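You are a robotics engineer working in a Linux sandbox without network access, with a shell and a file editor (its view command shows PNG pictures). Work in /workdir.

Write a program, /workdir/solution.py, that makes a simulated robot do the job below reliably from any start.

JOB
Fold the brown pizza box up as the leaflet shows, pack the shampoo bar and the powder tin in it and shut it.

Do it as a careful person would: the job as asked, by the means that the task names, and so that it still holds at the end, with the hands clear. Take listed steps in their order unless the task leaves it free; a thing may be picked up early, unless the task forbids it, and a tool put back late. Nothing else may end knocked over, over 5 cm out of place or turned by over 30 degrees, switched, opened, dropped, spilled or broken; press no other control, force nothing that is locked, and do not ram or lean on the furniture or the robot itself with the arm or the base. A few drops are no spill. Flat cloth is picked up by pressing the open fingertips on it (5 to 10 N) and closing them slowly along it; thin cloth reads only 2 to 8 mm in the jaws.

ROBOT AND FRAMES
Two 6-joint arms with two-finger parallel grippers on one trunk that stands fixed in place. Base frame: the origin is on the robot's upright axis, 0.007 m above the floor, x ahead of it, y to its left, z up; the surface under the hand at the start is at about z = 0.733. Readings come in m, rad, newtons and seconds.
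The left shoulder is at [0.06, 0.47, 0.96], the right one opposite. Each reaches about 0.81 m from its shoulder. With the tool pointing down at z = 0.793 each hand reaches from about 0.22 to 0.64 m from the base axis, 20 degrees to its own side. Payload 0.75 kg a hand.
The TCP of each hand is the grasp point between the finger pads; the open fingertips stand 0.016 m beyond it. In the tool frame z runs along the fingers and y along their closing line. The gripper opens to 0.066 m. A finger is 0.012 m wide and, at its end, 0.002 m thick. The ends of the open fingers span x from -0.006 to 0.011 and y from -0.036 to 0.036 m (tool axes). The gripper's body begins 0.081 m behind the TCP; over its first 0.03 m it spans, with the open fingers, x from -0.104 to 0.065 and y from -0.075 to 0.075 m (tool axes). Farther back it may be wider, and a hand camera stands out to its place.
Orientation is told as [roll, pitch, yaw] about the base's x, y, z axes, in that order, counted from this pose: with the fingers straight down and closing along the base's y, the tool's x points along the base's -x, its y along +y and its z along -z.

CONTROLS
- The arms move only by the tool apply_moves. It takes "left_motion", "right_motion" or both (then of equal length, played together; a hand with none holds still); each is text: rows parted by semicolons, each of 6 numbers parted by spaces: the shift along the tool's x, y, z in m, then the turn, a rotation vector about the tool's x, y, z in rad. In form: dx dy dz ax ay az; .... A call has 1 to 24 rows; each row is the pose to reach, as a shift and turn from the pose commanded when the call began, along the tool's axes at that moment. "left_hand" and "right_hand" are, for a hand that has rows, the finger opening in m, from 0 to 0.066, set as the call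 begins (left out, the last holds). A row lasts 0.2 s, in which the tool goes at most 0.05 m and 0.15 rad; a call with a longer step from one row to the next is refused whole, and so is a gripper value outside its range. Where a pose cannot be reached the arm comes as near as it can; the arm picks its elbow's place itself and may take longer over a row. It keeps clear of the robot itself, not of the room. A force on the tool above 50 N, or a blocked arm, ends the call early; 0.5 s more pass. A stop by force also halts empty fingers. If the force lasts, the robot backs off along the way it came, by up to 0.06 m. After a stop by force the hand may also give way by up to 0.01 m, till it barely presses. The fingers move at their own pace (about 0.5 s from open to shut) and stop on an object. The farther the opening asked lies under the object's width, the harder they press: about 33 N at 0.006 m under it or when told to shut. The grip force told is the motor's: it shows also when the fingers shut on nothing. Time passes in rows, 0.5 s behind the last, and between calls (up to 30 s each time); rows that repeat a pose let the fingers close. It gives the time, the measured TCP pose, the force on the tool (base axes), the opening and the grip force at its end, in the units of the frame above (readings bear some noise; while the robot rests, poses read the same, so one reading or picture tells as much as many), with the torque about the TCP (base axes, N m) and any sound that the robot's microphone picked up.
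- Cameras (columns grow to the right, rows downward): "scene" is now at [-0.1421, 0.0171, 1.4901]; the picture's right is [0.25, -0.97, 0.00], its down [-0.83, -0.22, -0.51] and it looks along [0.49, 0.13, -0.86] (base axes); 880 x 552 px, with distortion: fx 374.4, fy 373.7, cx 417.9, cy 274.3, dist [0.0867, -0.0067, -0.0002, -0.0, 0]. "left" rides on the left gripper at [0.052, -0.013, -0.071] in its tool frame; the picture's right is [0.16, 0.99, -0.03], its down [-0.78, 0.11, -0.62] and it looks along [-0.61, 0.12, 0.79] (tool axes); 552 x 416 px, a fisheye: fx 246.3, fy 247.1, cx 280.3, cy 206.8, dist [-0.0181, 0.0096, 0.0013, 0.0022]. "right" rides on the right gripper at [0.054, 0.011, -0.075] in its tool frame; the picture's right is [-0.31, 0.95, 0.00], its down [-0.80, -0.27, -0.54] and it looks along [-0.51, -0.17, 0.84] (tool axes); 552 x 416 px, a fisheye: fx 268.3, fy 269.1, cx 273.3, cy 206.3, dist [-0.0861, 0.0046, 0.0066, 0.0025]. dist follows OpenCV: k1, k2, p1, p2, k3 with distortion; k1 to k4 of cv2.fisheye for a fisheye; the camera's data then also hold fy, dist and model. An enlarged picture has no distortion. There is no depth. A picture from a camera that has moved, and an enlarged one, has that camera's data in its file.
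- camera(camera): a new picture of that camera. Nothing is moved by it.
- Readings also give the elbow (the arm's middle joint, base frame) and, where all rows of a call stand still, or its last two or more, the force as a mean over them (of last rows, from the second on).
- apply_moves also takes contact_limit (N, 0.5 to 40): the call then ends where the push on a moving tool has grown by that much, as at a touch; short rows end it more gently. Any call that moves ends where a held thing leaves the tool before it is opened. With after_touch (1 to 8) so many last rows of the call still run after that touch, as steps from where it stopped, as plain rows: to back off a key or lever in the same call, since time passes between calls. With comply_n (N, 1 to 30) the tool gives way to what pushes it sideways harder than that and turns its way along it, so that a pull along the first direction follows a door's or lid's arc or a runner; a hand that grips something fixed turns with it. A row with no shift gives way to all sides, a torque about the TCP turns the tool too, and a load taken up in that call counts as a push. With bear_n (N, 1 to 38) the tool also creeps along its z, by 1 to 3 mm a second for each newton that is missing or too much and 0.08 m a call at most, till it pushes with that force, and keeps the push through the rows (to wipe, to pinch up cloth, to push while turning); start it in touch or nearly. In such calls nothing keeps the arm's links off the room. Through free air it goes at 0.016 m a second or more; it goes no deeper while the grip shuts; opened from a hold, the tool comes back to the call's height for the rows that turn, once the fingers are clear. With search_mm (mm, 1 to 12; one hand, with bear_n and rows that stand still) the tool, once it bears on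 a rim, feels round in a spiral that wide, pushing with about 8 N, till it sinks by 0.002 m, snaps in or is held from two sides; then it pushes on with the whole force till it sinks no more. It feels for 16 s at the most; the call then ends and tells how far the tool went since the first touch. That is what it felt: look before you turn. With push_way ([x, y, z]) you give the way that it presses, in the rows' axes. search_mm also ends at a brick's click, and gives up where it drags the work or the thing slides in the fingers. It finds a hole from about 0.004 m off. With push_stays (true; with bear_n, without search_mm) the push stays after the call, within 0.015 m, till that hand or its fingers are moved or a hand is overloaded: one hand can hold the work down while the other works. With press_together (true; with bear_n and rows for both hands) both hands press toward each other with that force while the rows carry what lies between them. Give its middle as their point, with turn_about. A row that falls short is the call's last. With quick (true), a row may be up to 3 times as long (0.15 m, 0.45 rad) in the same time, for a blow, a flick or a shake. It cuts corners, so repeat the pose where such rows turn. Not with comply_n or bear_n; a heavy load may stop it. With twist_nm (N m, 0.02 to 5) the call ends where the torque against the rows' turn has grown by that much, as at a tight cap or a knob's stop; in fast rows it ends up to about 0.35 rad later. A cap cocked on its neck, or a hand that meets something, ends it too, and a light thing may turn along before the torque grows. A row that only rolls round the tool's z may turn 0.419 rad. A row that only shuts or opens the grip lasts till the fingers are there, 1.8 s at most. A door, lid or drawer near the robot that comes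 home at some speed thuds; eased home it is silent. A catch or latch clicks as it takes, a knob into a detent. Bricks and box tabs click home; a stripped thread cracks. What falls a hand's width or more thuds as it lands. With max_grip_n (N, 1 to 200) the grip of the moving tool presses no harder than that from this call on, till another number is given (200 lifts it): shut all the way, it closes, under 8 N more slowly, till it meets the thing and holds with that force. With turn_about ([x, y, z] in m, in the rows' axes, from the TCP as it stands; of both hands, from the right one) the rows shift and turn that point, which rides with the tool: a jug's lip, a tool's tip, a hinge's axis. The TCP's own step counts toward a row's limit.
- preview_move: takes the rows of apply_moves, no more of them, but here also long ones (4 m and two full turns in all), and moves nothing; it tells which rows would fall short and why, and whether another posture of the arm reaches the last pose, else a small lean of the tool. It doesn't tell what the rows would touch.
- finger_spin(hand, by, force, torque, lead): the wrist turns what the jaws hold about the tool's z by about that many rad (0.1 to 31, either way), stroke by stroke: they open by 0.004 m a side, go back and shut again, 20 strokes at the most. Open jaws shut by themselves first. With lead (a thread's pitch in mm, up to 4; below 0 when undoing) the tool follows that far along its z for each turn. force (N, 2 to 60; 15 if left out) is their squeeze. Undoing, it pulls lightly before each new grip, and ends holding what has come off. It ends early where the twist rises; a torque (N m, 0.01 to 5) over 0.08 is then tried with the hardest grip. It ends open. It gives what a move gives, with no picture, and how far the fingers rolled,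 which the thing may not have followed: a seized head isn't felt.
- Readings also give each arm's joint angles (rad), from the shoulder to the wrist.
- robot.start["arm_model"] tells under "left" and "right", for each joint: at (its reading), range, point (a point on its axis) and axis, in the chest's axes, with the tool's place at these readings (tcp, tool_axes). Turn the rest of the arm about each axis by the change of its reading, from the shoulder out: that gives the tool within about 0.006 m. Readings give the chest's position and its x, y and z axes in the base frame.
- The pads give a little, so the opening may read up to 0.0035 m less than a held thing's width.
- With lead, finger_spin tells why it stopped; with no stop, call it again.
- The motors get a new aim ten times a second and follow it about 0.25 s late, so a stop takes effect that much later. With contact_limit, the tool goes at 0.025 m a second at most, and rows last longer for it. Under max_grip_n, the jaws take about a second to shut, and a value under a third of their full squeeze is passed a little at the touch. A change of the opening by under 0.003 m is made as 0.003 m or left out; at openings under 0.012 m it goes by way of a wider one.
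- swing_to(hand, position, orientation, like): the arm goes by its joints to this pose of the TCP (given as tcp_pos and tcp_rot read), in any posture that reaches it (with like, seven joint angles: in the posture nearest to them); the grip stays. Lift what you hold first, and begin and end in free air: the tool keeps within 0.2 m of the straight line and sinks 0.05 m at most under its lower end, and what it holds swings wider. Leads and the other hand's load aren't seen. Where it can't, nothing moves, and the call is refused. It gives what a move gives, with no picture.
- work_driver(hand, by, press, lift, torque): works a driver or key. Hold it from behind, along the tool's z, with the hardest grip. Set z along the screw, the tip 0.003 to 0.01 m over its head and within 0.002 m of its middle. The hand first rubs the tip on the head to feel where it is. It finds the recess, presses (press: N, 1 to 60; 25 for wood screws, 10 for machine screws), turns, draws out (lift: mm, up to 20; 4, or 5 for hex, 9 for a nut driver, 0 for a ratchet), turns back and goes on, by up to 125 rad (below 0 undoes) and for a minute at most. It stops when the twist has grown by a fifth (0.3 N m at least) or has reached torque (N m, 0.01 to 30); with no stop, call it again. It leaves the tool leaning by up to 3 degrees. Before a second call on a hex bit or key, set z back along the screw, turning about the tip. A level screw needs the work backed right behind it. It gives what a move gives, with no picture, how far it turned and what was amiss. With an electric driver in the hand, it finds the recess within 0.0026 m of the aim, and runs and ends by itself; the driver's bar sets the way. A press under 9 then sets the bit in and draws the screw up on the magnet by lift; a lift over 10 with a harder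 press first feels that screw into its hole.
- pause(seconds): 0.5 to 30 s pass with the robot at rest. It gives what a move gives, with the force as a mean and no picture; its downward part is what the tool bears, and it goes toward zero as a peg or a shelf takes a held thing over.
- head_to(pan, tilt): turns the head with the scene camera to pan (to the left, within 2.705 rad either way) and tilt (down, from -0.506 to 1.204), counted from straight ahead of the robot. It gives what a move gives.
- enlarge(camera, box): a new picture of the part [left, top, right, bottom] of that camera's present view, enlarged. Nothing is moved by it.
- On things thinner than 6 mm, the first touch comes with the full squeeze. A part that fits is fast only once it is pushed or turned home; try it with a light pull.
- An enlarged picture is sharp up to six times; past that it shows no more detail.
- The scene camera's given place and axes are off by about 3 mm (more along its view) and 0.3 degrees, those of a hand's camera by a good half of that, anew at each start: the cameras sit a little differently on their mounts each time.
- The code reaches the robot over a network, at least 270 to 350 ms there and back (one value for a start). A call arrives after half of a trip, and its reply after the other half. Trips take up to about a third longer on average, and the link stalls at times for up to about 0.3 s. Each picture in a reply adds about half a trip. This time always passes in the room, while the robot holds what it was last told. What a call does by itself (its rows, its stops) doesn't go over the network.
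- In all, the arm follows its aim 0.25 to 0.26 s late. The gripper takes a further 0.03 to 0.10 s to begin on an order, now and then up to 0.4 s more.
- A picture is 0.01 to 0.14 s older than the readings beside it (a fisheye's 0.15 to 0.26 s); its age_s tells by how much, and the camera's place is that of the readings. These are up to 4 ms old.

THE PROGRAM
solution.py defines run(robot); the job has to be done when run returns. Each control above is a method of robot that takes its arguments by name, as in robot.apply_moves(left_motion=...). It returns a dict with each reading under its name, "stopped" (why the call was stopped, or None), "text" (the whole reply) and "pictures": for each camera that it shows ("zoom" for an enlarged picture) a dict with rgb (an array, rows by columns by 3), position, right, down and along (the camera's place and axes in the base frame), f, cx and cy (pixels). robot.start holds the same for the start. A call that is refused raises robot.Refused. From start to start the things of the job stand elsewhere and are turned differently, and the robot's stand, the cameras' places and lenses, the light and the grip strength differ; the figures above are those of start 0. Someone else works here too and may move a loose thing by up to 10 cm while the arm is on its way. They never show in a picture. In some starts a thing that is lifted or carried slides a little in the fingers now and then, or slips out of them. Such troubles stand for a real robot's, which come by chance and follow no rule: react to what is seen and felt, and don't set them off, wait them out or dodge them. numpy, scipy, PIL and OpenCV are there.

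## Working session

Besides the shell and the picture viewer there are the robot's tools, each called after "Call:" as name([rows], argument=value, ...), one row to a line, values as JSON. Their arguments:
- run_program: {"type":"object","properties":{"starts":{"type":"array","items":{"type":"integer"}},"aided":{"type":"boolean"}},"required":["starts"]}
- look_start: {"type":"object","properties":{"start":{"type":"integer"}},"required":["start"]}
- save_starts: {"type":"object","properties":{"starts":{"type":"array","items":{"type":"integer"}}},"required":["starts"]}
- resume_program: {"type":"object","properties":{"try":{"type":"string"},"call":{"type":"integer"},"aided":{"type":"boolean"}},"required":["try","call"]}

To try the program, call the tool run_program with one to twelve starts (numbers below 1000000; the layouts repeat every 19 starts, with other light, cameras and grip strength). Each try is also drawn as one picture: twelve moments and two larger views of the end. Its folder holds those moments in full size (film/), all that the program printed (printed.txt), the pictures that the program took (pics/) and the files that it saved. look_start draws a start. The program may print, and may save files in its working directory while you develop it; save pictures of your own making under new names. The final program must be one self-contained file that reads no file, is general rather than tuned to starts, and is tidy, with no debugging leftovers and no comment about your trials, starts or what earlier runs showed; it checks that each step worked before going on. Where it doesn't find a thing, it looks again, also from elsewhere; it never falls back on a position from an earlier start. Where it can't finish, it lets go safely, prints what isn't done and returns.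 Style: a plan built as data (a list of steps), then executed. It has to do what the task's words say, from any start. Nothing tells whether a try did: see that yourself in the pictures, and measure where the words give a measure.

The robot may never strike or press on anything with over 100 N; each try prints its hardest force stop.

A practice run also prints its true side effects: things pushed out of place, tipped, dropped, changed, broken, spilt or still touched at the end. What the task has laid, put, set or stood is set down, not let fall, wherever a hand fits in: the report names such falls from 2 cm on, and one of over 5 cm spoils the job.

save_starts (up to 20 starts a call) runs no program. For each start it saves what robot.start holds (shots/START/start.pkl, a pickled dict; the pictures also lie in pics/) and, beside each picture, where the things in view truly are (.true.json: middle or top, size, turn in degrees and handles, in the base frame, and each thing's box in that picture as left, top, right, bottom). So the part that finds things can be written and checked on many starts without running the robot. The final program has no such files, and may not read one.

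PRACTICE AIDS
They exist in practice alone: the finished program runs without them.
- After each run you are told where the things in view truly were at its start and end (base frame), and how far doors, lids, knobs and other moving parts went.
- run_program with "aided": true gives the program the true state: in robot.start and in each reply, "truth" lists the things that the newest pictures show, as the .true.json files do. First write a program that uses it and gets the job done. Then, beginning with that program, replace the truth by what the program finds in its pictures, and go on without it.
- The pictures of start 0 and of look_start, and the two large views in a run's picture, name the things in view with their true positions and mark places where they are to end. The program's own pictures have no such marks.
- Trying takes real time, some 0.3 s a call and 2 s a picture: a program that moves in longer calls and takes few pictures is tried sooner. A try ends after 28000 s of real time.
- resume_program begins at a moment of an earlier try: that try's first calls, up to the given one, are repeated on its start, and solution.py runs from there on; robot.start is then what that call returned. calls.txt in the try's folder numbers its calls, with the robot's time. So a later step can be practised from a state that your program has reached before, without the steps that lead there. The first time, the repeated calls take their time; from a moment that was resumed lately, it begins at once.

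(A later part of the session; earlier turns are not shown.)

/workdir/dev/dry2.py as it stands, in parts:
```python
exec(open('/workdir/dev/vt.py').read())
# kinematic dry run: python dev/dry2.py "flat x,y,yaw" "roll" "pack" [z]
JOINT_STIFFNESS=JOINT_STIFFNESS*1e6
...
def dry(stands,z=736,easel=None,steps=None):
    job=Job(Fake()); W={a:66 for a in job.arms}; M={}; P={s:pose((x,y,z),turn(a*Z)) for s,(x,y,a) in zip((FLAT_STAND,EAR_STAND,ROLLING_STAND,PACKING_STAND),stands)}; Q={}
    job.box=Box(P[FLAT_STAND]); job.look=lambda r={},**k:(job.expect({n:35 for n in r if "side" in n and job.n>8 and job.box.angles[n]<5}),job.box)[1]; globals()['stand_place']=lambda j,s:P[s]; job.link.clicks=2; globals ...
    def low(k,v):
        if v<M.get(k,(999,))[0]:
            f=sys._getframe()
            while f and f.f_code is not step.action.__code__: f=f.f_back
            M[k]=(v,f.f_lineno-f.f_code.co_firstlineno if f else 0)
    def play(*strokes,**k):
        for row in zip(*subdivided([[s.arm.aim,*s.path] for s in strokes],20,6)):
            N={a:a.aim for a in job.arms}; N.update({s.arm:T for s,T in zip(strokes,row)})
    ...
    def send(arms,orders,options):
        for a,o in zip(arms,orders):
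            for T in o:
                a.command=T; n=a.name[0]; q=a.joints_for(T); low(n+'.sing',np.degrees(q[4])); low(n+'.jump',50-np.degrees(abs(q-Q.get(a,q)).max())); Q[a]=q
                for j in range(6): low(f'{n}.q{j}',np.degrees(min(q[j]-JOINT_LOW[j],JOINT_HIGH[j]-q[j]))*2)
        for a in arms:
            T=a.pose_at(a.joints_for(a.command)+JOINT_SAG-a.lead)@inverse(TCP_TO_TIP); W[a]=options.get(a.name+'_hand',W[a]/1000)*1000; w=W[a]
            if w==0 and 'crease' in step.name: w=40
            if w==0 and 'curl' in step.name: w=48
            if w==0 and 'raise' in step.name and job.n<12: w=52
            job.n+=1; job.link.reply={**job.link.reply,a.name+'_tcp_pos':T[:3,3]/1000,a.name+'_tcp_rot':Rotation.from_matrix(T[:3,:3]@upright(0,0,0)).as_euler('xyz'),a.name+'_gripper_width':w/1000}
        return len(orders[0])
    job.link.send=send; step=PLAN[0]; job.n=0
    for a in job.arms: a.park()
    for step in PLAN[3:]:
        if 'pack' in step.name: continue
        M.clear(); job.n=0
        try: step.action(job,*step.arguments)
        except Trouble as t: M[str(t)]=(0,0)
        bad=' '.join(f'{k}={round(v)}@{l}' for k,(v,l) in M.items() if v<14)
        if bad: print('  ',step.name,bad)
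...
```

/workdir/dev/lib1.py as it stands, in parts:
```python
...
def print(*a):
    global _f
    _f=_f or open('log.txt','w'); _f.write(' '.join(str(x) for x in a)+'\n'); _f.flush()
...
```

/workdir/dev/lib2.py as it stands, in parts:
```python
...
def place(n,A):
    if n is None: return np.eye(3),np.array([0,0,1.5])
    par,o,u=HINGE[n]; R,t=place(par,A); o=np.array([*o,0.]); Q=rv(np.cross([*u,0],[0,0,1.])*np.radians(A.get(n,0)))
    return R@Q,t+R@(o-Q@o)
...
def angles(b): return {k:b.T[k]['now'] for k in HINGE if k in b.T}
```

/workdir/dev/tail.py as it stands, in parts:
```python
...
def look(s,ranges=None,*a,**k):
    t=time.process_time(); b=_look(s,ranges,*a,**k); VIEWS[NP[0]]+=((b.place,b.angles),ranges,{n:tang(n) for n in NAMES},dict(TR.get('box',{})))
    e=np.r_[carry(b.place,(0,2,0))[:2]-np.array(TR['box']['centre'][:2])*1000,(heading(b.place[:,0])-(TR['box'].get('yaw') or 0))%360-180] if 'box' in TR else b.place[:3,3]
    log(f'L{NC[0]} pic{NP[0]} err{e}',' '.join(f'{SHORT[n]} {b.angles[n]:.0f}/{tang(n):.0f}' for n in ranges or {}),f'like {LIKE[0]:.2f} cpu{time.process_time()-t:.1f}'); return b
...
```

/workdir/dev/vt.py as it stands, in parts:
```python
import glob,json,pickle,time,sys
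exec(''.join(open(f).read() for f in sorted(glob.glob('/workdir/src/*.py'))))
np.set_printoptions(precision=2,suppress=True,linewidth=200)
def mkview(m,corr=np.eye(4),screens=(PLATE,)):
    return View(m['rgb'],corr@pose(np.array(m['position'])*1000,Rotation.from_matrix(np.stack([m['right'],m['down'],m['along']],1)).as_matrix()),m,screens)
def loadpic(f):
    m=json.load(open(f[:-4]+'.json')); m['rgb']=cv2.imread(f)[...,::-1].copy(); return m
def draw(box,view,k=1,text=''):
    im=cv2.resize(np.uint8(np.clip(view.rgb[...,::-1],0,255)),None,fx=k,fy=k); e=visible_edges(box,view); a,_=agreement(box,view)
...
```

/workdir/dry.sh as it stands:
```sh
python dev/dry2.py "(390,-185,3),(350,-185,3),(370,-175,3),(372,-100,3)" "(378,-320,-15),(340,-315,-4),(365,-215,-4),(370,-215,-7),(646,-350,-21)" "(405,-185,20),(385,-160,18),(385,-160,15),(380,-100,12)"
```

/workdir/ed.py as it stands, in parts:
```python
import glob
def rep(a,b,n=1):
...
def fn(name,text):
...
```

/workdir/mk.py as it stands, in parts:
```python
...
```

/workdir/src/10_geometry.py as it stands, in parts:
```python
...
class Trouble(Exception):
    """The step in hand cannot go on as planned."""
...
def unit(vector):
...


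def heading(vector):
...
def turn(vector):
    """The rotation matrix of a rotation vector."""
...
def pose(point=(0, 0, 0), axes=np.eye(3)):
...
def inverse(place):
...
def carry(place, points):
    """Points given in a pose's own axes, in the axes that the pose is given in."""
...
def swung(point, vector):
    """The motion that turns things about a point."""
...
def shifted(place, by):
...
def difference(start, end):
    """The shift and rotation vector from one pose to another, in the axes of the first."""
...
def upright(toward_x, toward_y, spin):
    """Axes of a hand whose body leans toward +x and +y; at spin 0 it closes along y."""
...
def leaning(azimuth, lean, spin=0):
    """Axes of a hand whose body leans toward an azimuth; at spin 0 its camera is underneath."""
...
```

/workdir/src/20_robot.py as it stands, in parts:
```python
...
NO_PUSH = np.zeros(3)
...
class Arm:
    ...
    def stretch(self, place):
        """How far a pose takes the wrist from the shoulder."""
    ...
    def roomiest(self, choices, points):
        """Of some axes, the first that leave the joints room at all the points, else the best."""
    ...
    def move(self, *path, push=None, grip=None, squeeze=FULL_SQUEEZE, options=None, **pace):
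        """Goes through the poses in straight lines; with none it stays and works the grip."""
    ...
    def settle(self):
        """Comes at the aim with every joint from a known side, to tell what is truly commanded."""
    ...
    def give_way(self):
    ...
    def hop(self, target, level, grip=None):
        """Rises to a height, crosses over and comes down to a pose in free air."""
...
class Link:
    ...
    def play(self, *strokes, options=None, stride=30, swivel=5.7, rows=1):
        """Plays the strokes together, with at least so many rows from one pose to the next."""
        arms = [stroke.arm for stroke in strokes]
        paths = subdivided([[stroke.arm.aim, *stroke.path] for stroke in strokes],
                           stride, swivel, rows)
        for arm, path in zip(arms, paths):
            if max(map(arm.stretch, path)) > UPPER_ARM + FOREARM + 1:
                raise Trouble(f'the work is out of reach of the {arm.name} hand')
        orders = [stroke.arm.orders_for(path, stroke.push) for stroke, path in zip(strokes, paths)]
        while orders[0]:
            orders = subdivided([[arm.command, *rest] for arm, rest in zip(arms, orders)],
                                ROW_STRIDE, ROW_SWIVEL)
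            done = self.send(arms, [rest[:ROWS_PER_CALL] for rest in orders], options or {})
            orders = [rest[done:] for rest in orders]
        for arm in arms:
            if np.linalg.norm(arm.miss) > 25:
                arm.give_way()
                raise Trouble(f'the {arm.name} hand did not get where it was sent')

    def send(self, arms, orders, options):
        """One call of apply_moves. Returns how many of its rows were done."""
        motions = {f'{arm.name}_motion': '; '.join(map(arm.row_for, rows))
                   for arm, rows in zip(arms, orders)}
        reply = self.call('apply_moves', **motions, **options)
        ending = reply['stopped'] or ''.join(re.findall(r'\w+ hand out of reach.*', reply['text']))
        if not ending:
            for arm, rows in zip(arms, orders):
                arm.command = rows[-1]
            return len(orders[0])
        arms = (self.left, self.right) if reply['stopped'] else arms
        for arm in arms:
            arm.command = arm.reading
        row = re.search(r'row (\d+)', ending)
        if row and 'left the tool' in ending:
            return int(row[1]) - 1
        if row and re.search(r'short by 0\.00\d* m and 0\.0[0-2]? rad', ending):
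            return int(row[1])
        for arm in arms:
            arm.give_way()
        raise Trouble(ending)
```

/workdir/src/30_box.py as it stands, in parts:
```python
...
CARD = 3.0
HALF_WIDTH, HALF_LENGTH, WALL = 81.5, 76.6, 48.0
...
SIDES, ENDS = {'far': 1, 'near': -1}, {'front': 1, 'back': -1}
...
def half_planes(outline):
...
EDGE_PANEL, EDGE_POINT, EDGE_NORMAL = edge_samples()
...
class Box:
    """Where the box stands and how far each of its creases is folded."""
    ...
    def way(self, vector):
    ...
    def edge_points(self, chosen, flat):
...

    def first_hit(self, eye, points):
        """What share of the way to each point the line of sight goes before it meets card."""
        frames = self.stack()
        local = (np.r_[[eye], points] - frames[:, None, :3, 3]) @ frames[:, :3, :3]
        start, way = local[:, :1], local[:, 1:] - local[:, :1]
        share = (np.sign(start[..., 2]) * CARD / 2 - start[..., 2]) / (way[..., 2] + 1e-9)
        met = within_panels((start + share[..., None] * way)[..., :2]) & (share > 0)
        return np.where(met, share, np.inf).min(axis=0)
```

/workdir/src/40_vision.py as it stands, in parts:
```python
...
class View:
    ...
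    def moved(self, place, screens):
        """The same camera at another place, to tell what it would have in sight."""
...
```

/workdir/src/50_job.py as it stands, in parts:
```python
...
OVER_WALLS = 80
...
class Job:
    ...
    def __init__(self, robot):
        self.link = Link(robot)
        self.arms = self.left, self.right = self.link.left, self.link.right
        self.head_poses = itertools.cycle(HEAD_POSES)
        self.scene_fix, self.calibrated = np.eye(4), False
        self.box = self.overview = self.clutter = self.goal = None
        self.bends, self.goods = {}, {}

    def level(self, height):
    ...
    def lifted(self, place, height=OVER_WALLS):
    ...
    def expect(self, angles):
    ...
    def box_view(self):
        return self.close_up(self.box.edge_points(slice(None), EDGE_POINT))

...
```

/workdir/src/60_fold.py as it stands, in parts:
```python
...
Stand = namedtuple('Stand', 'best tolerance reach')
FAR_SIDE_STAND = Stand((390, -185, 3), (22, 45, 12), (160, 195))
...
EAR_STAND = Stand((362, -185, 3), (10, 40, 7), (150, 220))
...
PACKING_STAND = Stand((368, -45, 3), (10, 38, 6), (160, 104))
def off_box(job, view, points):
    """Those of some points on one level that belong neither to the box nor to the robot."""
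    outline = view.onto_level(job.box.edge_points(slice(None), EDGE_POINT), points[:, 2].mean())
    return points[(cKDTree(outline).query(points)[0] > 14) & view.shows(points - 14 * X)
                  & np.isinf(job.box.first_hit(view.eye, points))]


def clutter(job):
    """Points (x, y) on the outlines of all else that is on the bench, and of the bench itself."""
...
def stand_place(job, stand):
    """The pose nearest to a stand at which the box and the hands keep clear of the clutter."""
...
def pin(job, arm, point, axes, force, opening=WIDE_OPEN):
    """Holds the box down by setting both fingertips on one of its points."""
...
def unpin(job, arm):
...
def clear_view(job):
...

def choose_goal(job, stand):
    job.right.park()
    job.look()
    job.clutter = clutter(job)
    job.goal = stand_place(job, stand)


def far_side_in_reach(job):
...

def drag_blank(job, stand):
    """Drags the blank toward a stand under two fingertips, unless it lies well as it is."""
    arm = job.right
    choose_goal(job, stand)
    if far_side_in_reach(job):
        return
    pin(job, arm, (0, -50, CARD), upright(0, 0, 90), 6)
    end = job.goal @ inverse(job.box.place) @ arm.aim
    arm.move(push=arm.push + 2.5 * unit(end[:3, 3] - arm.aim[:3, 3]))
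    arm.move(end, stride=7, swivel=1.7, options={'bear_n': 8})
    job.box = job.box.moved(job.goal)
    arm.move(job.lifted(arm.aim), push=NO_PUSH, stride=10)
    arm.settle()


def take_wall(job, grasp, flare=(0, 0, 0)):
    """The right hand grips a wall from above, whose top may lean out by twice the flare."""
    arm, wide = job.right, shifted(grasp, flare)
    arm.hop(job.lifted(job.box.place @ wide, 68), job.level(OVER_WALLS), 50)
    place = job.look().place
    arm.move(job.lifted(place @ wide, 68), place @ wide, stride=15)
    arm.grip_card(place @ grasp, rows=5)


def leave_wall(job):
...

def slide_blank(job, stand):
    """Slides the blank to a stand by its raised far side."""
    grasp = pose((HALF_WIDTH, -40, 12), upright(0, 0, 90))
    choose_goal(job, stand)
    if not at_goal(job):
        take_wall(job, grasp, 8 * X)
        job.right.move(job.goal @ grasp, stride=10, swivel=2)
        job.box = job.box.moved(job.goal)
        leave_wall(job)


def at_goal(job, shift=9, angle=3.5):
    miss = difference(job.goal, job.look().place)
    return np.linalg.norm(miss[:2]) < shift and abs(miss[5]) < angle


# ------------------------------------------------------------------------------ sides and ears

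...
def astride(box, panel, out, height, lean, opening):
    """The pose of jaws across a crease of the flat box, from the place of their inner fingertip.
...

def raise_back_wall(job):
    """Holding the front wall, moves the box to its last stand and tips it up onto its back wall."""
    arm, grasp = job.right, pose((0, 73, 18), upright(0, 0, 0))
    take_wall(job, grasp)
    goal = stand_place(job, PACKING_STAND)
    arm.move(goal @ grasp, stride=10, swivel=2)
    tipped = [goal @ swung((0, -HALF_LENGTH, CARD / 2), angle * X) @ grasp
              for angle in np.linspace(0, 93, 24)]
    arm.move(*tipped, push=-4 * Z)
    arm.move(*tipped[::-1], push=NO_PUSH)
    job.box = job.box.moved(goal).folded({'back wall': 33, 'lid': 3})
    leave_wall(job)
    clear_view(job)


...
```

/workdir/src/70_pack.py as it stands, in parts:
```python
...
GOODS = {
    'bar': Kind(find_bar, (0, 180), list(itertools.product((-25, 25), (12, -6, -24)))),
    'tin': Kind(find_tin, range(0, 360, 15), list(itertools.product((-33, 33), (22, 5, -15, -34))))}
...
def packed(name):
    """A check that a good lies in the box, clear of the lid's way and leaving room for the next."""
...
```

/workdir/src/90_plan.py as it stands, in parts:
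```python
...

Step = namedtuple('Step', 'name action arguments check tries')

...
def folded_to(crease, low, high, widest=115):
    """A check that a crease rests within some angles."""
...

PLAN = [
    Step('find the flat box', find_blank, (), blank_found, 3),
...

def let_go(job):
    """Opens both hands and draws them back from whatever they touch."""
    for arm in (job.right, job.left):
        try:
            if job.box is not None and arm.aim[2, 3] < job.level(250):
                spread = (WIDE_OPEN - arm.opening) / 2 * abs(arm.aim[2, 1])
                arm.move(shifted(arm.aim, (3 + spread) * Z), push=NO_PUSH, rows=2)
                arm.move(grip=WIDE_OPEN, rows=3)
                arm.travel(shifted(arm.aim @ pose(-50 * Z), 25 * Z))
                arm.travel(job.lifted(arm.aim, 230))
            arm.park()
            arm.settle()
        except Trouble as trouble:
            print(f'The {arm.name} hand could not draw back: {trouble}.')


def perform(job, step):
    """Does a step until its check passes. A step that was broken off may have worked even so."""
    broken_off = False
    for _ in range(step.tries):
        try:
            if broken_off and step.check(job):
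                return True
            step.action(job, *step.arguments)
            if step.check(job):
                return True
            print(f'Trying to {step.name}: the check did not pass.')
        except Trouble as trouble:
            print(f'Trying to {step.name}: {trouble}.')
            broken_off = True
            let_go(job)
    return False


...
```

```bash
cd /workdir && python - <<'E'
from ed import *
fn('choose_goal','''
def choose_goal(job, stand):
    clear_view(job)
    job.look()
    job.clutter = clutter(job)
    job.stand, job.goal = stand, stand_place(job, stand)
''')
fn('slide_blank','''
def at_goal(job, slack=1):
    miss = difference(job.goal, job.look().place)
    return np.linalg.norm(miss[:2]) < 9 * slack and abs(miss[5]) < 3.5 * slack
''')
s=open('src/60_fold.py').read()
i=s.index('def at_goal(job, shift=9'); j=s.index('# ------------------------------------------------------------------------------ sides and ears')
s=s[:i]+'''def slide_box(job, stand):
    """Slides the box to a stand by a raised side, unless it is there already."""
    if job.stand is stand and at_goal(job, slack=1.7):
        return
    choose_goal(job, stand)
    for _ in range(4):
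        if at_goal(job):
            return
        across = -1 if job.box.place[0, 3] > 425 and job.box.angles['near side'] > 60 else 1
        grasp = pose((across * HALF_WIDTH, -35, 12), upright(0, 0, 90))
        take_wall(job, grasp, 8 * across * X)
        job.right.move(job.goal @ grasp, stride=10, swivel=2)
        job.box = job.box.moved(job.goal)
        leave_wall(job)
    raise Trouble('the box does not stay where it is put')


'''+s[j:]
open('src/60_fold.py','w').write(s)
fn('drag_blank','''
def drag_blank(job, stand):
    """Drags the flat blank toward a stand under two fingertips, until its far side is in reach."""
    arm = job.right
    for _ in range(6):
        choose_goal(job, stand)
        if far_side_in_reach(job):
            return
        pin(job, arm, (0, -50, CARD), upright(0, 0, 90), 6)
        end = job.goal @ inverse(job.box.place) @ arm.aim
        arm.move(push=arm.push + 2.5 * unit(end[:3, 3] - arm.aim[:3, 3]))
        arm.move(end, stride=7, swivel=1.7, options={'bear_n': 8})
        job.box = job.box.moved(job.goal)
        arm.move(job.lifted(arm.aim), push=NO_PUSH, stride=10)
        arm.settle()
    raise Trouble('the blank does not come within reach')
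''')
rep("self.box = self.overview = self.clutter = self.goal = None","self.box = self.overview = self.clutter = self.stand = self.goal = None")
E
grep -n "FAR_SIDE_STAND\|NEAR_SIDE_STAND\|EAR_STAND\|ROLLING_STAND\|PACKING_STAND" src/*.py; for r in 058_start1 059_start8 058_start0 058_start9; do echo == $r; sed -n '/^S.*drag it/,/^S.*raise the far/p' runs/$r/log.txt | grep "^S\|drag_blank:[89] \|drag_blank:10 " | sed "s, r\[[^]]*\],,g" | cut -c1-140; done; ls runs | tail -40 | tr '\n' ' '
```

```text
src/60_fold.py:6:FAR_SIDE_STAND = Stand((390, -185, 3), (22, 45, 12), (160, 195))
src/60_fold.py:7:NEAR_SIDE_STAND = Stand((394, -185, 3), (10, 45, 9), (138, 195))
src/60_fold.py:8:EAR_STAND = Stand((362, -185, 3), (10, 40, 7), (150, 220))
src/60_fold.py:9:ROLLING_STAND = Stand((372, -175, 3), (10, 25, 7), (135, 110))
src/60_fold.py:10:PACKING_STAND = Stand((368, -45, 3), (10, 38, 6), (160, 104))
src/60_fold.py:292:    goal = stand_place(job, ROLLING_STAND)
src/60_fold.py:365:    goal = stand_place(job, PACKING_STAND)
src/90_plan.py:28:    Step('drag it within reach', drag_blank, (FAR_SIDE_STAND,), far_side_in_reach, 6),
src/90_plan.py:31:    Step('square the box up', slide_blank, (NEAR_SIDE_STAND,), at_goal, 3),
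src/90_plan.py:34:    Step('slide the box nearer', slide_blank, (EAR_STAND,), at_goal, 3),
== 058_start1
S63 t141 drag it within reach | [ 339. -315.  747.] 152.0 
S67 t141 raise the far side | [ 339. -315.  747.] 152.0 
== 059_start8
S64 t149 drag it within reach | [ 430. -122.  743.] -145.0 
m75 drag_blank:8 r [-3.7 -50.5 2.9] e[-3.7 -0.5 -0.1] w65.9 F[4 6 7]
m76 drag_blank:9 r [-37.1 -72.7 3.3] e[1.6 -3.7 0.3] w65.5 F[6 5 10] box[421 -153 743 -154]
m91 drag_blank:8 r [0.9 -49.6 3 ] e[0.9 0.4 -0 ] w65.9 F[6 0 12]
m92 drag_blank:9 r [-7.5 -43.7 3.1] e[3.9 1 0.1] w65.7 F[6 2 12] box[409 -152 743 -157]
m106 drag_blank:8 r [0.8 -54.2 3.4] e[0.8 -4.2 0.4] w65.9 F[-4 0 11] box[406 -158 743 -157]
m107 drag_blank:9 r [-6.7 -82.3 3.7] e[8.8 -2.8 0.7] w65.9 F[3 5 11] box[411 -186 743 -159]
S110 t238 raise the far side | [ 410. -189.  743.] -159.0 
== 058_start0
S63 t149 drag it within reach | [ 433. -114.  735.] 138.0 
S67 t149 raise the far side | [ 433. -114.  735.] 138.0 
== 058_start9
S63 t150 drag it within reach | [453.  -6. 744.] -168.0 
m73 drag_blank:8 r [-1.1 -51.3 2.6] e[-1.1 -1.3 -0.4] w66.1 F[-5 -2 10]
m74 drag_blank:9 r [-77.7 -182.5 4 ] e[21.1 32.5 1 ] w65.4 F[6 10 11] box[409 -112 744 -162]
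m75 drag_blank:9 r [-91.4 -206.7 3.6] e[7.3 8.3 0.6] w65.4 F[5 9 10] box[400 -133 745 -161]
m91 drag_blank:8 r [-1.6 -49.8 3.2] e[-1.6 0.2 0.2] w66.1 F[-3 3 8]
m92 drag_blank:9 r [-20.7 -86.7 3.8] e[9.6 7.3 0.8] w65.4 F[6 9 10] box[392 -165 745 -161]
S95 t211 raise the far side | [ 391. -167.  745.] -161.0 
040_start4 041_start4 043_start0 043_start1 043_start8 044_start1 044_start4 045_start4 046_start2 046_start4 047_start2 048_start2 049_start2 050_start2 051_start2 052_start2 053_start2 054_start0 054_start1 054_start16 054_start18 054_start23 054_start3 054_start6 054_start8 055_start18 056_start18 057_start0 057_start1 057_start18 057_start3 057_start6 058_start0 058_start1 058_start3 058_start8 058_start9 059_start1 059_start3 059_start8 
```

```bash
cd /workdir && grep -n " l \[\|STOP\|SHORT" runs/059_start1/log.txt | sed -n '17,32p' | cut -c1-250; cat runs/059_start1/printed.txt | cut -c1-200 | head
```

```text
39:m59 calibrate:7/settle:4 l [-73 289.8 175.9] e[1.2 -2.8 -0.7] r[-0.5 0.3 0.2] w65.9 F[-5 6 1]
40:m61 calibrate:17/park:3 l [-404.3 709.9 267.2] e[0.3 0.2 -4.3] r[-0.7 -0.9 0.1] w65.9 F[-4 -2 -3]
199:m218 crease_side:19/bend:5 r [-56.6 1.2 12.3] e[-5.8 1.2 0.5] r[-0.1 -0 0.3] w22.0 F[3 1 4] ns=139 nfe=-12 nbe=-12 STOP stopped in row 3 (right hand): the held thing left the tool; the commanded pose is now the
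243:m261 fold_ear:10/hold_blank:6 l [-44.2 170.6 14.5] e[-4.2 6.6 -13.5] r[2 0.1 -0.4] w56.0 F[-5 9 3]
244:m262 fold_ear:10/hold_blank:6 l [-42.6 167.3 16.5] e[-2.6 3.3 -11.5] r[1.4 0.3 0.1] w56.0 F[-5 10 4]
246:m264 fold_ear:10/hold_blank:6 l [-41.7 163 6.2] e[-1.7 -1 3.2] r[-0 -0.4 -0.5] w56.0 F[-5 9 5]
247:m265 fold_ear:10/hold_blank:6 l [-42.1 163.1 5.5] e[-2.1 -0.9 2.5] r[-0.2 0.8 -0.1] w55.7 F[2 -6 18]
248:m266 fold_ear:10/hold_blank:6 l [-43.9 165.7 2.6] e[-3.9 1.7 -0.4] r[0.5 1.4 -0 ] w55.7 F[6 -14 12] box[356 -313 747 172]
257:m277 fold_ear:10/hold_blank:6 l [-43.6 169.6 2.1] e[-7.4 2.6 -0.9] r[0.2 2.2 -0.2] w56.0 F[4 -8 16]
266:m286 fold_ear:10/hold_blank:6 l [-37.7 171.5 5.9] e[-2 -0.3 2.9] r[-0.4 0.1 -0.1] w56.0 F[-1 -1 -2] nbe=7 box[301 -318 747 155]
267:m287 fold_ear:10/hold_blank:6 l [-38.3 171.7 75.9] e[-2.6 -0.1 -4.1] r[0.2 0.2 -0.7] w56.0 F[-1 1 -5]
268:m288 fold_ear:10/hold_blank:6 l [-39.2 170 23.9] e[0.8 6 -4.1] r[0.6 0.3 -0.1] w56.0 F[-6 10 3]
269:m289 fold_ear:10/hold_blank:6 l [-39.5 165.9 27.6] e[0.5 1.9 -0.4] r[-0 -0.1 -0.2] w56.0 F[-6 10 2]
271:m291 fold_ear:10/hold_blank:6 l [-38.6 166.1 3.8] e[1.4 2.1 0.8] r[0.3 -0.1 0 ] w56.0 F[-6 11 5]
272:m292 fold_ear:10/hold_blank:6 l [-39 165.6 3.2] e[1 1.6 0.2] r[-0.2 0.4 0.3] w55.1 F[8 -15 16]
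273:m293 fold_ear:10/hold_blank:6 l [-39 165.7 3 ] e[1 1.7 -0 ] r[-0.2 0.5 0.5] w54.9 F[3 -7 16]
Trying to crease the near side: the check did not pass.
Trying to fold the far front ear in: the check did not pass.
Trying to fold the far front ear in: the check did not pass.
Trying to fold the near front ear in: left hand out of reach, approached as far as the arm can: row 8 (row 8: joint 2 at its end (1 is at the shoulder); short by 0.022 m and 0.017 rad).
Trying to fold the near front ear in: left hand out of reach, approached as far as the arm can: row 4 (row 4: joint 2 at its end (1 is at the shoulder); short by 0.012 m and 0.0 rad).
Trying to fold the near front ear in: left hand out of reach, approached as far as the arm can: row 4 (row 4: joint 2 at its end (1 is at the shoulder); short by 0.022 m and 0.017 rad).
FAILED fold the near front ear in
```

```bash
cd /workdir && python - <<'E'
import pickle,numpy as np
np.set_printoptions(precision=1,suppress=True)
for run in ('059_start1','059_start8','058_start8'):
    S=pickle.load(open(f'runs/{run}/state.pkl','rb')); print(run)
    for k in list(S)[4:11]:
        d,box,arms,reply,*_=pickle.loads(S[k])
        print(' ',k[:24].ljust(24),np.array(reply['left_tcp_pos'])*1000,arms[0]['command'][:3,3],arms[0]['drop'],round(arms[1]['drop'],1))
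E
grep -c STOP runs/058_start8/log.txt runs/059_start8/log.txt; grep "hold_blank" runs/058_start8/log.txt | head -3 | cut -c1-150;  grep "hold_blank" runs/058_start0/log.txt | head -3 | cut -c1-150; sed -n 258,264p runs/059_start1/calls.txt | cut -c1-200
```

```text
059_start1
  crease the far side      [ 306.   508.8 1031.7] [ 304.4  511.4 1020.1] 0 0
  square the box up        [ 306.   508.9 1031.7] [ 304.4  511.4 1020.1] 0 0
  raise the near side      [ 306.   508.9 1031.8] [ 304.4  511.4 1020.1] 0 0
  crease the near side     [ 306.1  508.9 1031.9] [ 304.4  511.4 1020.1] 0 0
  slide the box nearer     [ 306.5  508.9 1031.9] [ 303.6  510.1 1015.9] 0 0
  fold the far front ear i [ 306.5  509.  1031.9] [ 303.6  510.1 1015.9] 0 0
  fold the far back ear in [ 326.8 -144.2  759.5] [ 305.6 -126.6  692. ] 2.7163692055831916 0
059_start8
  crease the far side      [ 299.   495.1 1032.3] [ 299.3  494.5 1020.2] 0 2.0
  square the box up        [ 299.5  495.2 1032.3] [ 296.4  493.8 1016.4] 0 2.0
  raise the near side      [ 299.5  495.2 1032.3] [ 296.4  493.8 1016.4] 0 2.0
  crease the near side     [ 299.5  495.2 1032.3] [ 296.4  493.8 1016.4] 0 2.0
  slide the box nearer     [ 300.3  494.7 1034.9] [ 299.3  492.2 1018.8] 0 2.0
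  fold the far front ear i [ 300.4  494.6 1035. ] [ 299.3  492.2 1018.8] 0 2.0
058_start8
  square the box up        [ 299.7  495.2 1030.3] [ 298.7  494.3 1020.1] 0 2.7
  crease the far side      [ 299.7  495.2 1030.3] [ 298.7  494.3 1020.1] 0 2.7
  raise the near side      [ 300.3  495.4 1030.5] [ 298.7  494.3 1020.1] 0 2.7
  crease the near side     [ 300.4  495.4 1030.4] [ 298.7  494.3 1020.1] 0 2.7
  slide the box nearer     [ 300.4  495.4 1030.4] [ 298.7  494.3 1020.1] 0 2.7
  fold the far front ear i [ 300.4  495.4 1030.4] [ 298.7  494.3 1020.1] 0 2.7
  fold the far back ear in [295.3 -14.7 766.4] [289.7  -2.6 729.1] 2.87592507873876 2.7
runs/058_start8/log.txt:4
runs/059_start8/log.txt:2
m255 fold_ear:17/hold_blank:6 l [-41.5 168.3 50.2] e[-1.5 4.3 22.2] r[0.4 -0.2 -0.3] w56.0 F[-3 4 4]
m256 fold_ear:17/hold_blank:6 l [-41.7 165.3 29.5] e[-1.7 1.3 1.5] r[0.1 -0.2 -0.5] w56.0 F[-3 4 5]
m257 fold_ear:17/hold_blank:6 l [-37.7 166.2 27.3] e[2.3 2.2 -0.7] r[-0 0 0.2] w56.0 F[-3 4 4]
m194 fold_ear:17/hold_blank:6 l [-38.8 160.8 48.1] e[1.2 -3.2 20.1] r[-0.2 -0.3 -0.1] w56.0 F[-3 5 3]
m195 fold_ear:17/hold_blank:6 l [-38.5 160.6 31.3] e[1.5 -3.4 3.3] r[-0.3 -0.3 0.1] w56.0 F[-3 5 4]
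m196 fold_ear:17/hold_blank:6 l [-38.7 162 31.2] e[1.3 -2 3.2] r[-0.4 -0.2 0.2] w56.0 F[-4 5 4]
258 501.4 s apply_moves
259 501.7 s enlarge
260 505.7 s apply_moves
261 511.0 s apply_moves
262 512.9 s apply_moves
263 513.3 s enlarge
264 515.7 s apply_moves
```

```bash
cd /workdir && for r in 058_start0 058_start8 058_start9 058_start1 058_start3; do echo == $r; sed -n '/^S.*drag it/,$p' runs/$r/log.txt | grep " l \[\|STOP" | head -8 | sed 's/STOP stopped in//' | sed "s, r\[[^]]*\] w[0-9.]* F\[[^]]*\],,g" | cut -c1-190; done
```

```text
== 058_start0
m174 crease_side:13 r [-46.9 6.7 12.4] e[4.9 6.7 0.5] ns=139 nfe=-11 nbe=-11  row 3 (right hand): the held thing left the tool; the commanded pose is now the
m194 fold_ear:17/hold_blank:6 l [-38.8 160.8 48.1] e[1.2 -3.2 20.1]
m195 fold_ear:17/hold_blank:6 l [-38.5 160.6 31.3] e[1.5 -3.4 3.3]
m196 fold_ear:17/hold_blank:6 l [-38.7 162 31.2] e[1.3 -2 3.2]
m198 fold_ear:17/hold_blank:6 l [-38.1 160.6 7.1] e[1.9 -3.4 4.1] box[355 -186 735 179]
m199 fold_ear:17/hold_blank:6 l [-37.5 160.6 6.7] e[2.5 -3.4 3.7]
m200 fold_ear:17/hold_blank:6 l [-37.9 161.1 3.1] e[2.1 -2.9 0.1]
m228 fold_ear:17/hold_blank:6 l [-40.6 160.9 3.9] e[0.1 -3.9 0.9]
== 058_start8
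m176 crease_side:13 r [54.6 -3.2 10.8] e[2.9 -3.2 -1.1] fs=135 ffe=-2 fbe=-2  row 3 (right hand): the held thing left the tool; the commanded pose is now the
m214 raise_side:6/pry:19 r [-81.4 2.7 5.7] e[7.2 2.7 -9 ] ns=130 box[402 -137 743 -176]  row 24 (right hand): the held thing left the tool; the commanded pose is now th
m235 crease_side:13 r [-44.4 8.7 11.7] e[7.4 8.7 -0.1] ns=137 nfe=-7 nbe=-7  row 3 (right hand): the held thing left the tool; the commanded pose is now the
m255 fold_ear:17/hold_blank:6 l [-41.5 168.3 50.2] e[-1.5 4.3 22.2]
m256 fold_ear:17/hold_blank:6 l [-41.7 165.3 29.5] e[-1.7 1.3 1.5]
m257 fold_ear:17/hold_blank:6 l [-37.7 166.2 27.3] e[2.3 2.2 -0.7]
m259 fold_ear:17/hold_blank:6 l [-41.6 161.4 6.4] e[-1.6 -2.6 3.4] fw=0
m260 fold_ear:17/hold_blank:6 l [-41.5 161 5.9] e[-1.5 -3 2.9] box[385 -166 743 -159]
== 058_start9
m182 raise_side:6/pry:19 r [-98.3 0.5 18.7] e[-2.2 0.5 -3.3] ns=14  row 20 (right hand): the force on the tool passed its limit at 50 N (the readin
m189 let_go:10/settle:4 l [-52.3 689.5 267.5] e[-4 -2 -10.3]
m236 crease_side:14 r [-61.6 0 25.2] e[5.2 0 -1.1] ns=90 nfe=-0 nbe=-0 box[398 -180 744 -177]  row 1 (right hand): the force on the tool passed its limit at 55 N (the reading
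m243 let_go:10/settle:4 l [-53.4 687.5 276 ] e[-1.7 0.9 -1.8]
m251 let_go:10/settle:4 l [650.8 591 277.1] e[0.8 -0.9 -0.7]
m259 let_go:10/settle:4 l [647.9 591.7 278.5] e[-0.3 -0.1 0.7]
m261 _run_module_as_main:25/_run_code:23 l [646.8 593.2 278.2] e[-1.3 1.4 0.4]
== 058_start1
m77 raise_side:6/pry:23 r [100.5 -1.2 24.8] e[-1.4 -1.2 2.5] fs=20  row 2 (right hand): the force on the tool passed its limit at 58 N (the reading
m84 let_go:10/settle:4 l [-415.4 696.6 267.8] e[-1.1 -4.6 -5 ]
m156 raise_side:6/pry:19 r [-100.2 -1.1 19.7] e[-4.7 -1.1 -1.7] ns=14  row 21 (right hand): the force on the tool passed its limit at 50 N (the readin
m163 let_go:10/settle:4 l [-295.8 749 271.6] e[-1.8 -0.5 -1.3]
m217 crease_side:14 r [-66.6 -1.1 28.5] e[0.3 -1.1 2.1] ns=103 nfe=0 nbe=0 fw=2 bw=2 lid=2 nwi=2 box[389 -300 761 164]  row 2 (right hand): the force on the tool passed its limit at 58 N (th
m224 let_go:10/settle:4 l [-318 740.8 270.7] e[-2.9 -0.2 -2.1] bw=-6 nwi=0
m232 let_go:10/settle:4 l [-496.3 345.5 273.2] e[-0.4 0.6 0.4]
m240 let_go:10/settle:4 l [-495.6 343.6 272.4] e[0.2 -1.4 -0.4]
== 058_start3
m170 let_go:10/settle:4 l [73 816.7 282.1] e[-1.8 1.6 -5.5]
m184 let_go:10/settle:4 l [74.9 816.2 287.1] e[0.2 1.1 -0.5]
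m198 let_go:10/settle:4 l [74.1 813 288 ] e[-0.5 -2.1 0.5]
m200 _run_module_as_main:25/_run_code:23 l [74.3 816 287.7] e[-0.3 0.8 0.2]
```

```bash
cd /workdir && python - <<'E'
from ed import *
rep('''        arms = (self.left, self.right) if reply['stopped'] else arms
        for arm in arms:
            arm.command = arm.reading
''','''        for arm in arms:
            arm.command = arm.reading
''')
rep('''        for arm in arms:
            arm.give_way()
        raise Trouble(ending)''','''        for arm in (self.left, self.right) if reply['stopped'] else arms:
            arm.command = arm.reading
            arm.give_way()
        raise Trouble(ending)''')
fn('stand_place','''
def misfit(job, stand, place):
    """How far a pose is from a stand, and how deep it takes box and hands into the clutter."""
    far, front = stand.reach
    room = half_planes(np.array([(-105, front), (far - 35, front), (far, front - 60),
                                 (far, -340), (-30, -340), (-105, -130)]))
    depths = (room[2] - (job.clutter - place[:2, 3]) @ place[:2, :2] @ room[:2]).min(axis=1)
    steps = (np.r_[place[:2, 3], heading(place[:, 0])] - stand.best) / stand.tolerance
    return (depths.max(initial=0) / 5) ** 2 + steps @ steps


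def stand_place(job, stand):
    """The pose nearest to a stand at which the box and the hands keep clear of the clutter."""
    steps = np.mgrid[-1.5:2.1:0.5, -5:1.1:0.25, -2.5:2.6:0.5].reshape(3, -1).T
    return min((pose((x, y, job.level(0)), turn(angle * Z))
                for x, y, angle in stand.best + stand.tolerance * steps),
               key=lambda place: misfit(job, stand, place))
''')
fn('far_side_in_reach','''
def strain(job, place):
    """By how much the far side of a blank in this pose is too far off or too near the clutter."""
    from_hand = np.abs((job.clutter - place[:2, 3]) @ place[:2, :2] - (105, 0))
    crowding = np.sort(np.r_[np.full(10, -np.inf), ((50, 60) - from_hand).min(axis=1)])[-10]
    return max(job.right.stretch(astride(Box(place), 'far side', -7, 0, 0, 60)) - 565, crowding)


def towed(place, shift, steps=6):
    """Where a blank ends that is drawn along by its notch: it swings round as it trails."""
    for _ in range(steps):
        notch, middle = carry(place, [NOTCH, BLANK_MIDDLE])
        swing = np.cross(notch - middle, shift / steps) / (np.sum((notch - middle) ** 2) + 135 ** 2)
        place = shifted(swung(notch, np.degrees(swing)) @ place, shift / steps)
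    return place
''')
fn('drag_blank','''
def tow_blank(job):
    """Hooks the fingers between the far wing and ear and draws the far side within reach."""
    arm = job.right

    def cost(shift):
        place = towed(job.box.place, shift)
        return misfit(job, FAR_SIDE_STAND, place) + (max(0, strain(job, place) + 20) / 4) ** 2

    for _ in range(5):
        choose_goal(job, FAR_SIDE_STAND)
        if strain(job, job.box.place) < 0:
            return
        azimuth = heading(arm.shoulder - carry(job.box.place, NOTCH))
        axes = arm.roomiest([leaning(azimuth, lean) for lean in (8, 16, 24, 32)],
                            carry(job.box.place, [NOTCH_MOUTH]))
        arm.hop(pose(carry(job.box.place, NOTCH_MOUTH + 25 * Z), axes), job.level(OVER_WALLS), 0)
        mouth, notch = (pose(point, axes) for point in carry(job.look().place, [NOTCH_MOUTH, NOTCH]))
        shift = min((job.box.way(turn(angle * Z) @ X) * length
                     for angle in range(150, 271, 10) for length in range(20, 161, 14)), key=cost)
        arm.move(shifted(mouth, 25 * Z), shifted(mouth, 6 * Z), mouth, stride=8)
        arm.move(notch, push=2 * unit(notch[:3, 3] - mouth[:3, 3]) - 2.5 * Z, rows=5)
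        arm.move(push=2.5 * (unit(shift) - Z), rows=2)
        arm.move(shifted(notch, shift), stride=8)
        job.box = job.box.moved(towed(job.box.place, shift))
        unpin(job, arm)
    raise Trouble('the blank does not come within reach')
''')
rep('''PACKING_STAND = Stand((368, -45, 3), (10, 38, 6), (160, 104))
''','''PACKING_STAND = Stand((368, -45, 3), (10, 38, 6), (160, 104))
NOTCH, NOTCH_MOUTH, BLANK_MIDDLE = np.array([(97, -134, 0), (116, -144, 0), (0, -60, 0)])
''')
rep("FAR_SIDE_STAND = Stand((390, -185, 3), (22, 45, 12), (160, 195))","FAR_SIDE_STAND = Stand((390, -160, 0), (30, 70, 20), (140, 185))")
s=open('src/90_plan.py').read()
i=s.index('PLAN = ['); j=s.index('def let_go')
s=s[:i]+'''def standing_at(stand):
    return lambda job: slide_box(job, stand)


PLAN = [
    Step('find the flat box', find_blank, (), blank_found),
    Step('calibrate on it', calibrate, (), calibrated),
    Step('raise the far side', raise_side, ('far',), folded_to('far side', 52, 105), tow_blank),
    Step('crease the far side', crease_side, ('far',), folded_to('far side', 72, 105),
         standing_at(SIDE_STAND)),
    Step('raise the near side', raise_side, ('near',), folded_to('near side', 52, 105),
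         standing_at(SIDE_STAND)),
    Step('crease the near side', crease_side, ('near',), folded_to('near side', 72, 105),
         standing_at(SIDE_STAND)),
    *(Step(f'fold the {side} {end} ear in', fold_ear, (side, end),
           folded_to(f'{side} {end} ear', 72, 110), standing_at(EAR_STAND))
      for side in SIDES for end in ENDS),
    Step('roll the front wall over the ears', roll_front, (), folded_to('roll', 40, 70, 70),
         standing_at(EAR_STAND)),
    Step('lock its tabs', lock_front, (), tabs_home, tries=1),
    Step('raise the back wall', raise_back_wall, (), folded_to('back wall', 22, 70, 70)),
    Step('fold the near wing', fold_lid_panel, ('near wing', (-104, -228), -10, (90, 90)),
         folded_to('near wing', 45, 100), standing_at(PACKING_STAND)),
    Step('crease the near wing', crease_wing, ('near',), folded_to('near wing', 83, 105),
         standing_at(PACKING_STAND)),
    Step('fold the far wing', fold_lid_panel, ('far wing', (104, -228), 17, (65, 65)),
         folded_to('far wing', 45, 100), standing_at(PACKING_STAND)),
    Step('crease the far wing', crease_wing, ('far',), folded_to('far wing', 83, 105),
         standing_at(PACKING_STAND)),
    Step('fold the flap', fold_lid_panel, ('flap', (0, -286), 0, (None, 20)),
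         folded_to('flap', 45, 90), standing_at(PACKING_STAND)),
    *(Step(f'pack the {name}', pack, (name,), packed(name), tries=6) for name in GOODS),
    Step('crease the lid', crease_lid, (), folded_to('lid', 15, 70, 70),
         standing_at(PACKING_STAND)),
    Step('shut the lid', shut_lid, (), folded_to('lid', 85, 100, 100), tries=1),
]


'''+s[j:]
open('src/90_plan.py','w').write(s)
rep("Step = namedtuple('Step', 'name action arguments check tries')","Step = namedtuple('Step', 'name action arguments check prepare tries', defaults=[None, 4])")
rep('''                return True
            step.action(job, *step.arguments)''','''                return True
            if step.prepare:
                step.prepare(job)
            step.action(job, *step.arguments)''')
E
git log --oneline 2>/dev/null | head -2; sed -n '/^S.*square/,/^S.*raise the near/p' runs/058_start1/log.txt | grep "^S\|^L\|slide_blank" | sed "s, r\[[^]]*\],,g" | cut -c1-150 | head -20
```

```text
S118 t254 square the box up | [ 330. -320.  747.] 152.0 fs=71
m119 slide_blank:3/choose_goal:1 r [57.1 -176.4 274.5] e[-1.1 -1.5 1.6] w43.9 F[1 0 -3]
L120 pic36 err[1.3 3.6 0.1]  like 0.96 cpu0.1
L122 pic38 err[1.3 3.6 0.1]  like 0.96 cpu0.2
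m123 slide_blank:5/take_wall:3 r [89.9 -39.2 71 ] e[0.4 0.8 3 ] w49.8 F[0 0 2]
m124 slide_blank:5/take_wall:3 r [89.4 -39.9 70.1] e[-0.1 0.1 2.1] w49.8 F[-6 -2 1]
L125 pic39 err[1.3 3.6 0.1]  like 0.94 cpu0.1
m126 slide_blank:5/take_wall:5 r [89 -38.6 13.9] e[-0.5 1.4 1.9] w49.8 F[3 -1 2]
m127 slide_blank:5/take_wall:6 r [84.6 -38.8 13.7] e[3.1 1.2 1.7] w1.7 F[6 0 -3] fs=89 box[333 -321 748 152]
m128 slide_blank:6 r [126.7 18.6 13.5] e[-0.3 -4.4 1.5] w1.9 F[-11 -5 10] box[382 -302 747 164]
m129 slide_blank:8/leave_wall:1 r [81.5 -41 10.8] e[-0 -1 -1.2] w43.9 F[-5 -2 2] fs=71
m130 slide_blank:8/leave_wall:2 r [81.6 -40.1 80.1] e[0.1 -0.1 0.1] w43.9 F[-1 0 -4]
L131 pic40 err[ 0.9  3.8 -0. ]  like 0.97 cpu0.1
S131 t278 crease the far side | [ 383. -303.  747.] 164.0 fs=71
L134 pic41 err[0.9 3.8 0. ]  like 0.97 cpu0.1
L147 pic42 err[1.4 2.9 0.3] fs 74/77 like 0.96 cpu0.5
S147 t303 raise the near side | [ 380. -302.  747.] 164.0 fs=77
```

```bash
cd /workdir && python - <<'E'
from ed import *
rep("NEAR_SIDE_STAND = Stand(","SIDE_STAND = Stand(")
rep("FAR_SIDE_STAND","FLAT_STAND",3)
fn('raise_back_wall','''
def raise_back_wall(job):
    """Holding the front wall, tips the box up onto its back wall and down again."""
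    arm, grasp = job.right, pose((0, 73, 18), upright(0, 0, 0))
    take_wall(job, grasp)
    tipped = [job.box.place @ swung((0, -HALF_LENGTH, CARD / 2), angle * X) @ grasp
              for angle in np.linspace(0, 93, 24)]
    arm.move(*tipped, push=-4 * Z)
    arm.move(*tipped[::-1], push=NO_PUSH)
    job.expect({'back wall': 33, 'lid': 3})
    leave_wall(job)
    clear_view(job)
''')
rep("    arm.hop(job.lifted(job.box.place @ wide, 68), job.level(OVER_WALLS), 50)","    arm.hop(job.lifted(job.box.place @ wide, 68), job.box.outline()[:, 2].max() + 30, 50)")
rep('''    def first_hit(self, eye, points):''','''    def outline(self):
        return self.edge_points(slice(None), EDGE_POINT)

    def first_hit(self, eye, points):''')
rep("job.box.edge_points(slice(None), EDGE_POINT)","job.box.outline()",2)
rep("self.box.edge_points(slice(None), EDGE_POINT)","self.box.outline()")
s=open('dev/dry2.py').read()
s=s.replace('(FLAT_STAND,EAR','(SIDE_STAND,EAR').replace('P[FLAT_STAND]','P[SIDE_STAND]').replace("PLAN[3:]","PLAN[2:]").replace("        try: step.action(job,*step.arguments)","        try:\n            if step.prepare and step.prepare is not tow_blank: step.prepare(job)\n            job.n=0; step.action(job,*step.arguments)")
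s=s.replace("if w==0 and 'raise' in step.name and job.n<12: w=52","if w==0 and 'side' in step.name and job.n<12 and 'slide_box' not in str(traceback.extract_stack()): w=52").replace("if w==0 and 'crease' in step.name: w=40","if w==0 and 'crease' in step.name and 'slide_box' not in str(traceback.extract_stack()): w=40")
s=s.replace("# kinematic dry","import traceback\n# kinematic dry")
open('dev/dry2.py','w').write(s)
E
python mk.py; sed -i 's/(390,-185,3),(350,-185,3),(370,-175,3),(372,-100,3)/(394,-185,3),(362,-185,3),(372,-175,3),(368,-45,3)/; s/(378,-320,-15),(340,-315,-4)/(384,-302,-15),(357,-315,-8)/' dry.sh; time sh dry.sh
```

```text
((394, -185, 3), (362, -185, 3), (372, -175, 3), (368, -45, 3))
   raise the far side it does not come off the table=0@0
   raise the near side it does not come off the table=0@0
   fold the far front ear in the card is not between the fingers=0@0
   fold the far back ear in the card is not between the fingers=0@0
   fold the near front ear in the card is not between the fingers=0@0
   fold the near back ear in the card is not between the fingers=0@0
   roll the front wall over the ears the card is not between the fingers=0@0
   raise the back wall the card is not between the fingers=0@0
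   fold the near wing the card is not between the fingers=0@0
   crease the near wing the card is not between the fingers=0@0
   fold the far wing the card is not between the fingers=0@0
   crease the far wing the card is not between the fingers=0@0
   fold the flap the card is not between the fingers=0@0
   crease the lid the card is not between the fingers=0@0
((384, -302, -15), (357, -315, -8), (365, -215, -4), (370, -215, -7), (646, -350, -21))
   raise the far side it does not come off the table=0@0
   raise the near side it does not come off the table=0@0
   fold the far front ear in the card is not between the fingers=0@0
   fold the far back ear in the card is not between the fingers=0@0
   fold the near front ear in the card is not between the fingers=0@0
   fold the near back ear in the card is not between the fingers=0@0
   roll the front wall over the ears the card is not between the fingers=0@0
   raise the back wall the card is not between the fingers=0@0
   fold the near wing the card is not between the fingers=0@0
   crease the near wing the card is not between the fingers=0@0
   fold the far wing the card is not between the fingers=0@0
   crease the far wing the card is not between the fingers=0@0
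   fold the flap the card is not between the fingers=0@0
   crease the lid the card is not between the fingers=0@0
   shut the lid l.reach=-66@19 l.q1=-6@19 the work is out of reach of the left hand=0@0
((405, -185, 20), (385, -160, 18), (385, -160, 15), (380, -100, 12))
   raise the far side r.sing=13@6 it does not come off the table=0@0
   crease the far side r.sing=13@21
   raise the near side it does not come off the table=0@0
   fold the far front ear in the card is not between the fingers=0@0
   fold the far back ear in the card is not between the fingers=0@0
   fold the near front ear in the card is not between the fingers=0@0
   fold the near back ear in the card is not between the fingers=0@0
   roll the front wall over the ears the card is not between the fingers=0@0
   raise the back wall the card is not between the fingers=0@0
   fold the near wing the card is not between the fingers=0@0
   crease the near wing the card is not between the fingers=0@0
   fold the far wing the card is not between the fingers=0@0
   crease the far wing the card is not between the fingers=0@0
   fold the flap the card is not between the fingers=0@0
   crease the lid the card is not between the fingers=0@0
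   shut the lid l.sing=9@36 l.jump=-9@25
real	0m4.686s
user	0m4.694s
sys	0m0.080s
```

```bash
cd /workdir && python - <<'E'
s=open('dev/dry2.py').read()
s=s.replace("            job.n+=1; job.link","            w=w or 2\n            job.n+=1; job.link")
open('dev/dry2.py','w').write(s)
E
sh dry.sh
```

```text
((394, -185, 3), (362, -185, 3), (372, -175, 3), (368, -45, 3))
   fold the near front ear in hands=5@19
   lock its tabs hands=13@8
   fold the near wing r.reach=4@14 r.q5=0@21
   crease the near wing r.sing=13@22
((384, -302, -15), (357, -315, -8), (365, -215, -4), (370, -215, -7), (646, -350, -21))
   fold the near front ear in hands=2@19 l.q1=-3@12
   fold the near back ear in l.q1=-3@12
   roll the front wall over the ears l.q1=-3@13 r.plate=2@14
   lock its tabs hands=13@8
   fold the near wing r.plate=10@16 r.q5=10@21
   crease the near wing r.plate=10@17
   fold the far wing r.easel=-7@16
   crease the far wing r.easel=3@17
   crease the lid r.q5=11@11
((405, -185, 20), (385, -160, 18), (385, -160, 15), (380, -100, 12))
   raise the far side r.sing=12@14
   crease the far side r.sing=13@21
   fold the far front ear in hands=3@19
   fold the near front ear in hands=7@19
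   lock its tabs hands=13@8
   fold the far wing r.reach=6@14 r.q1=4@14
```

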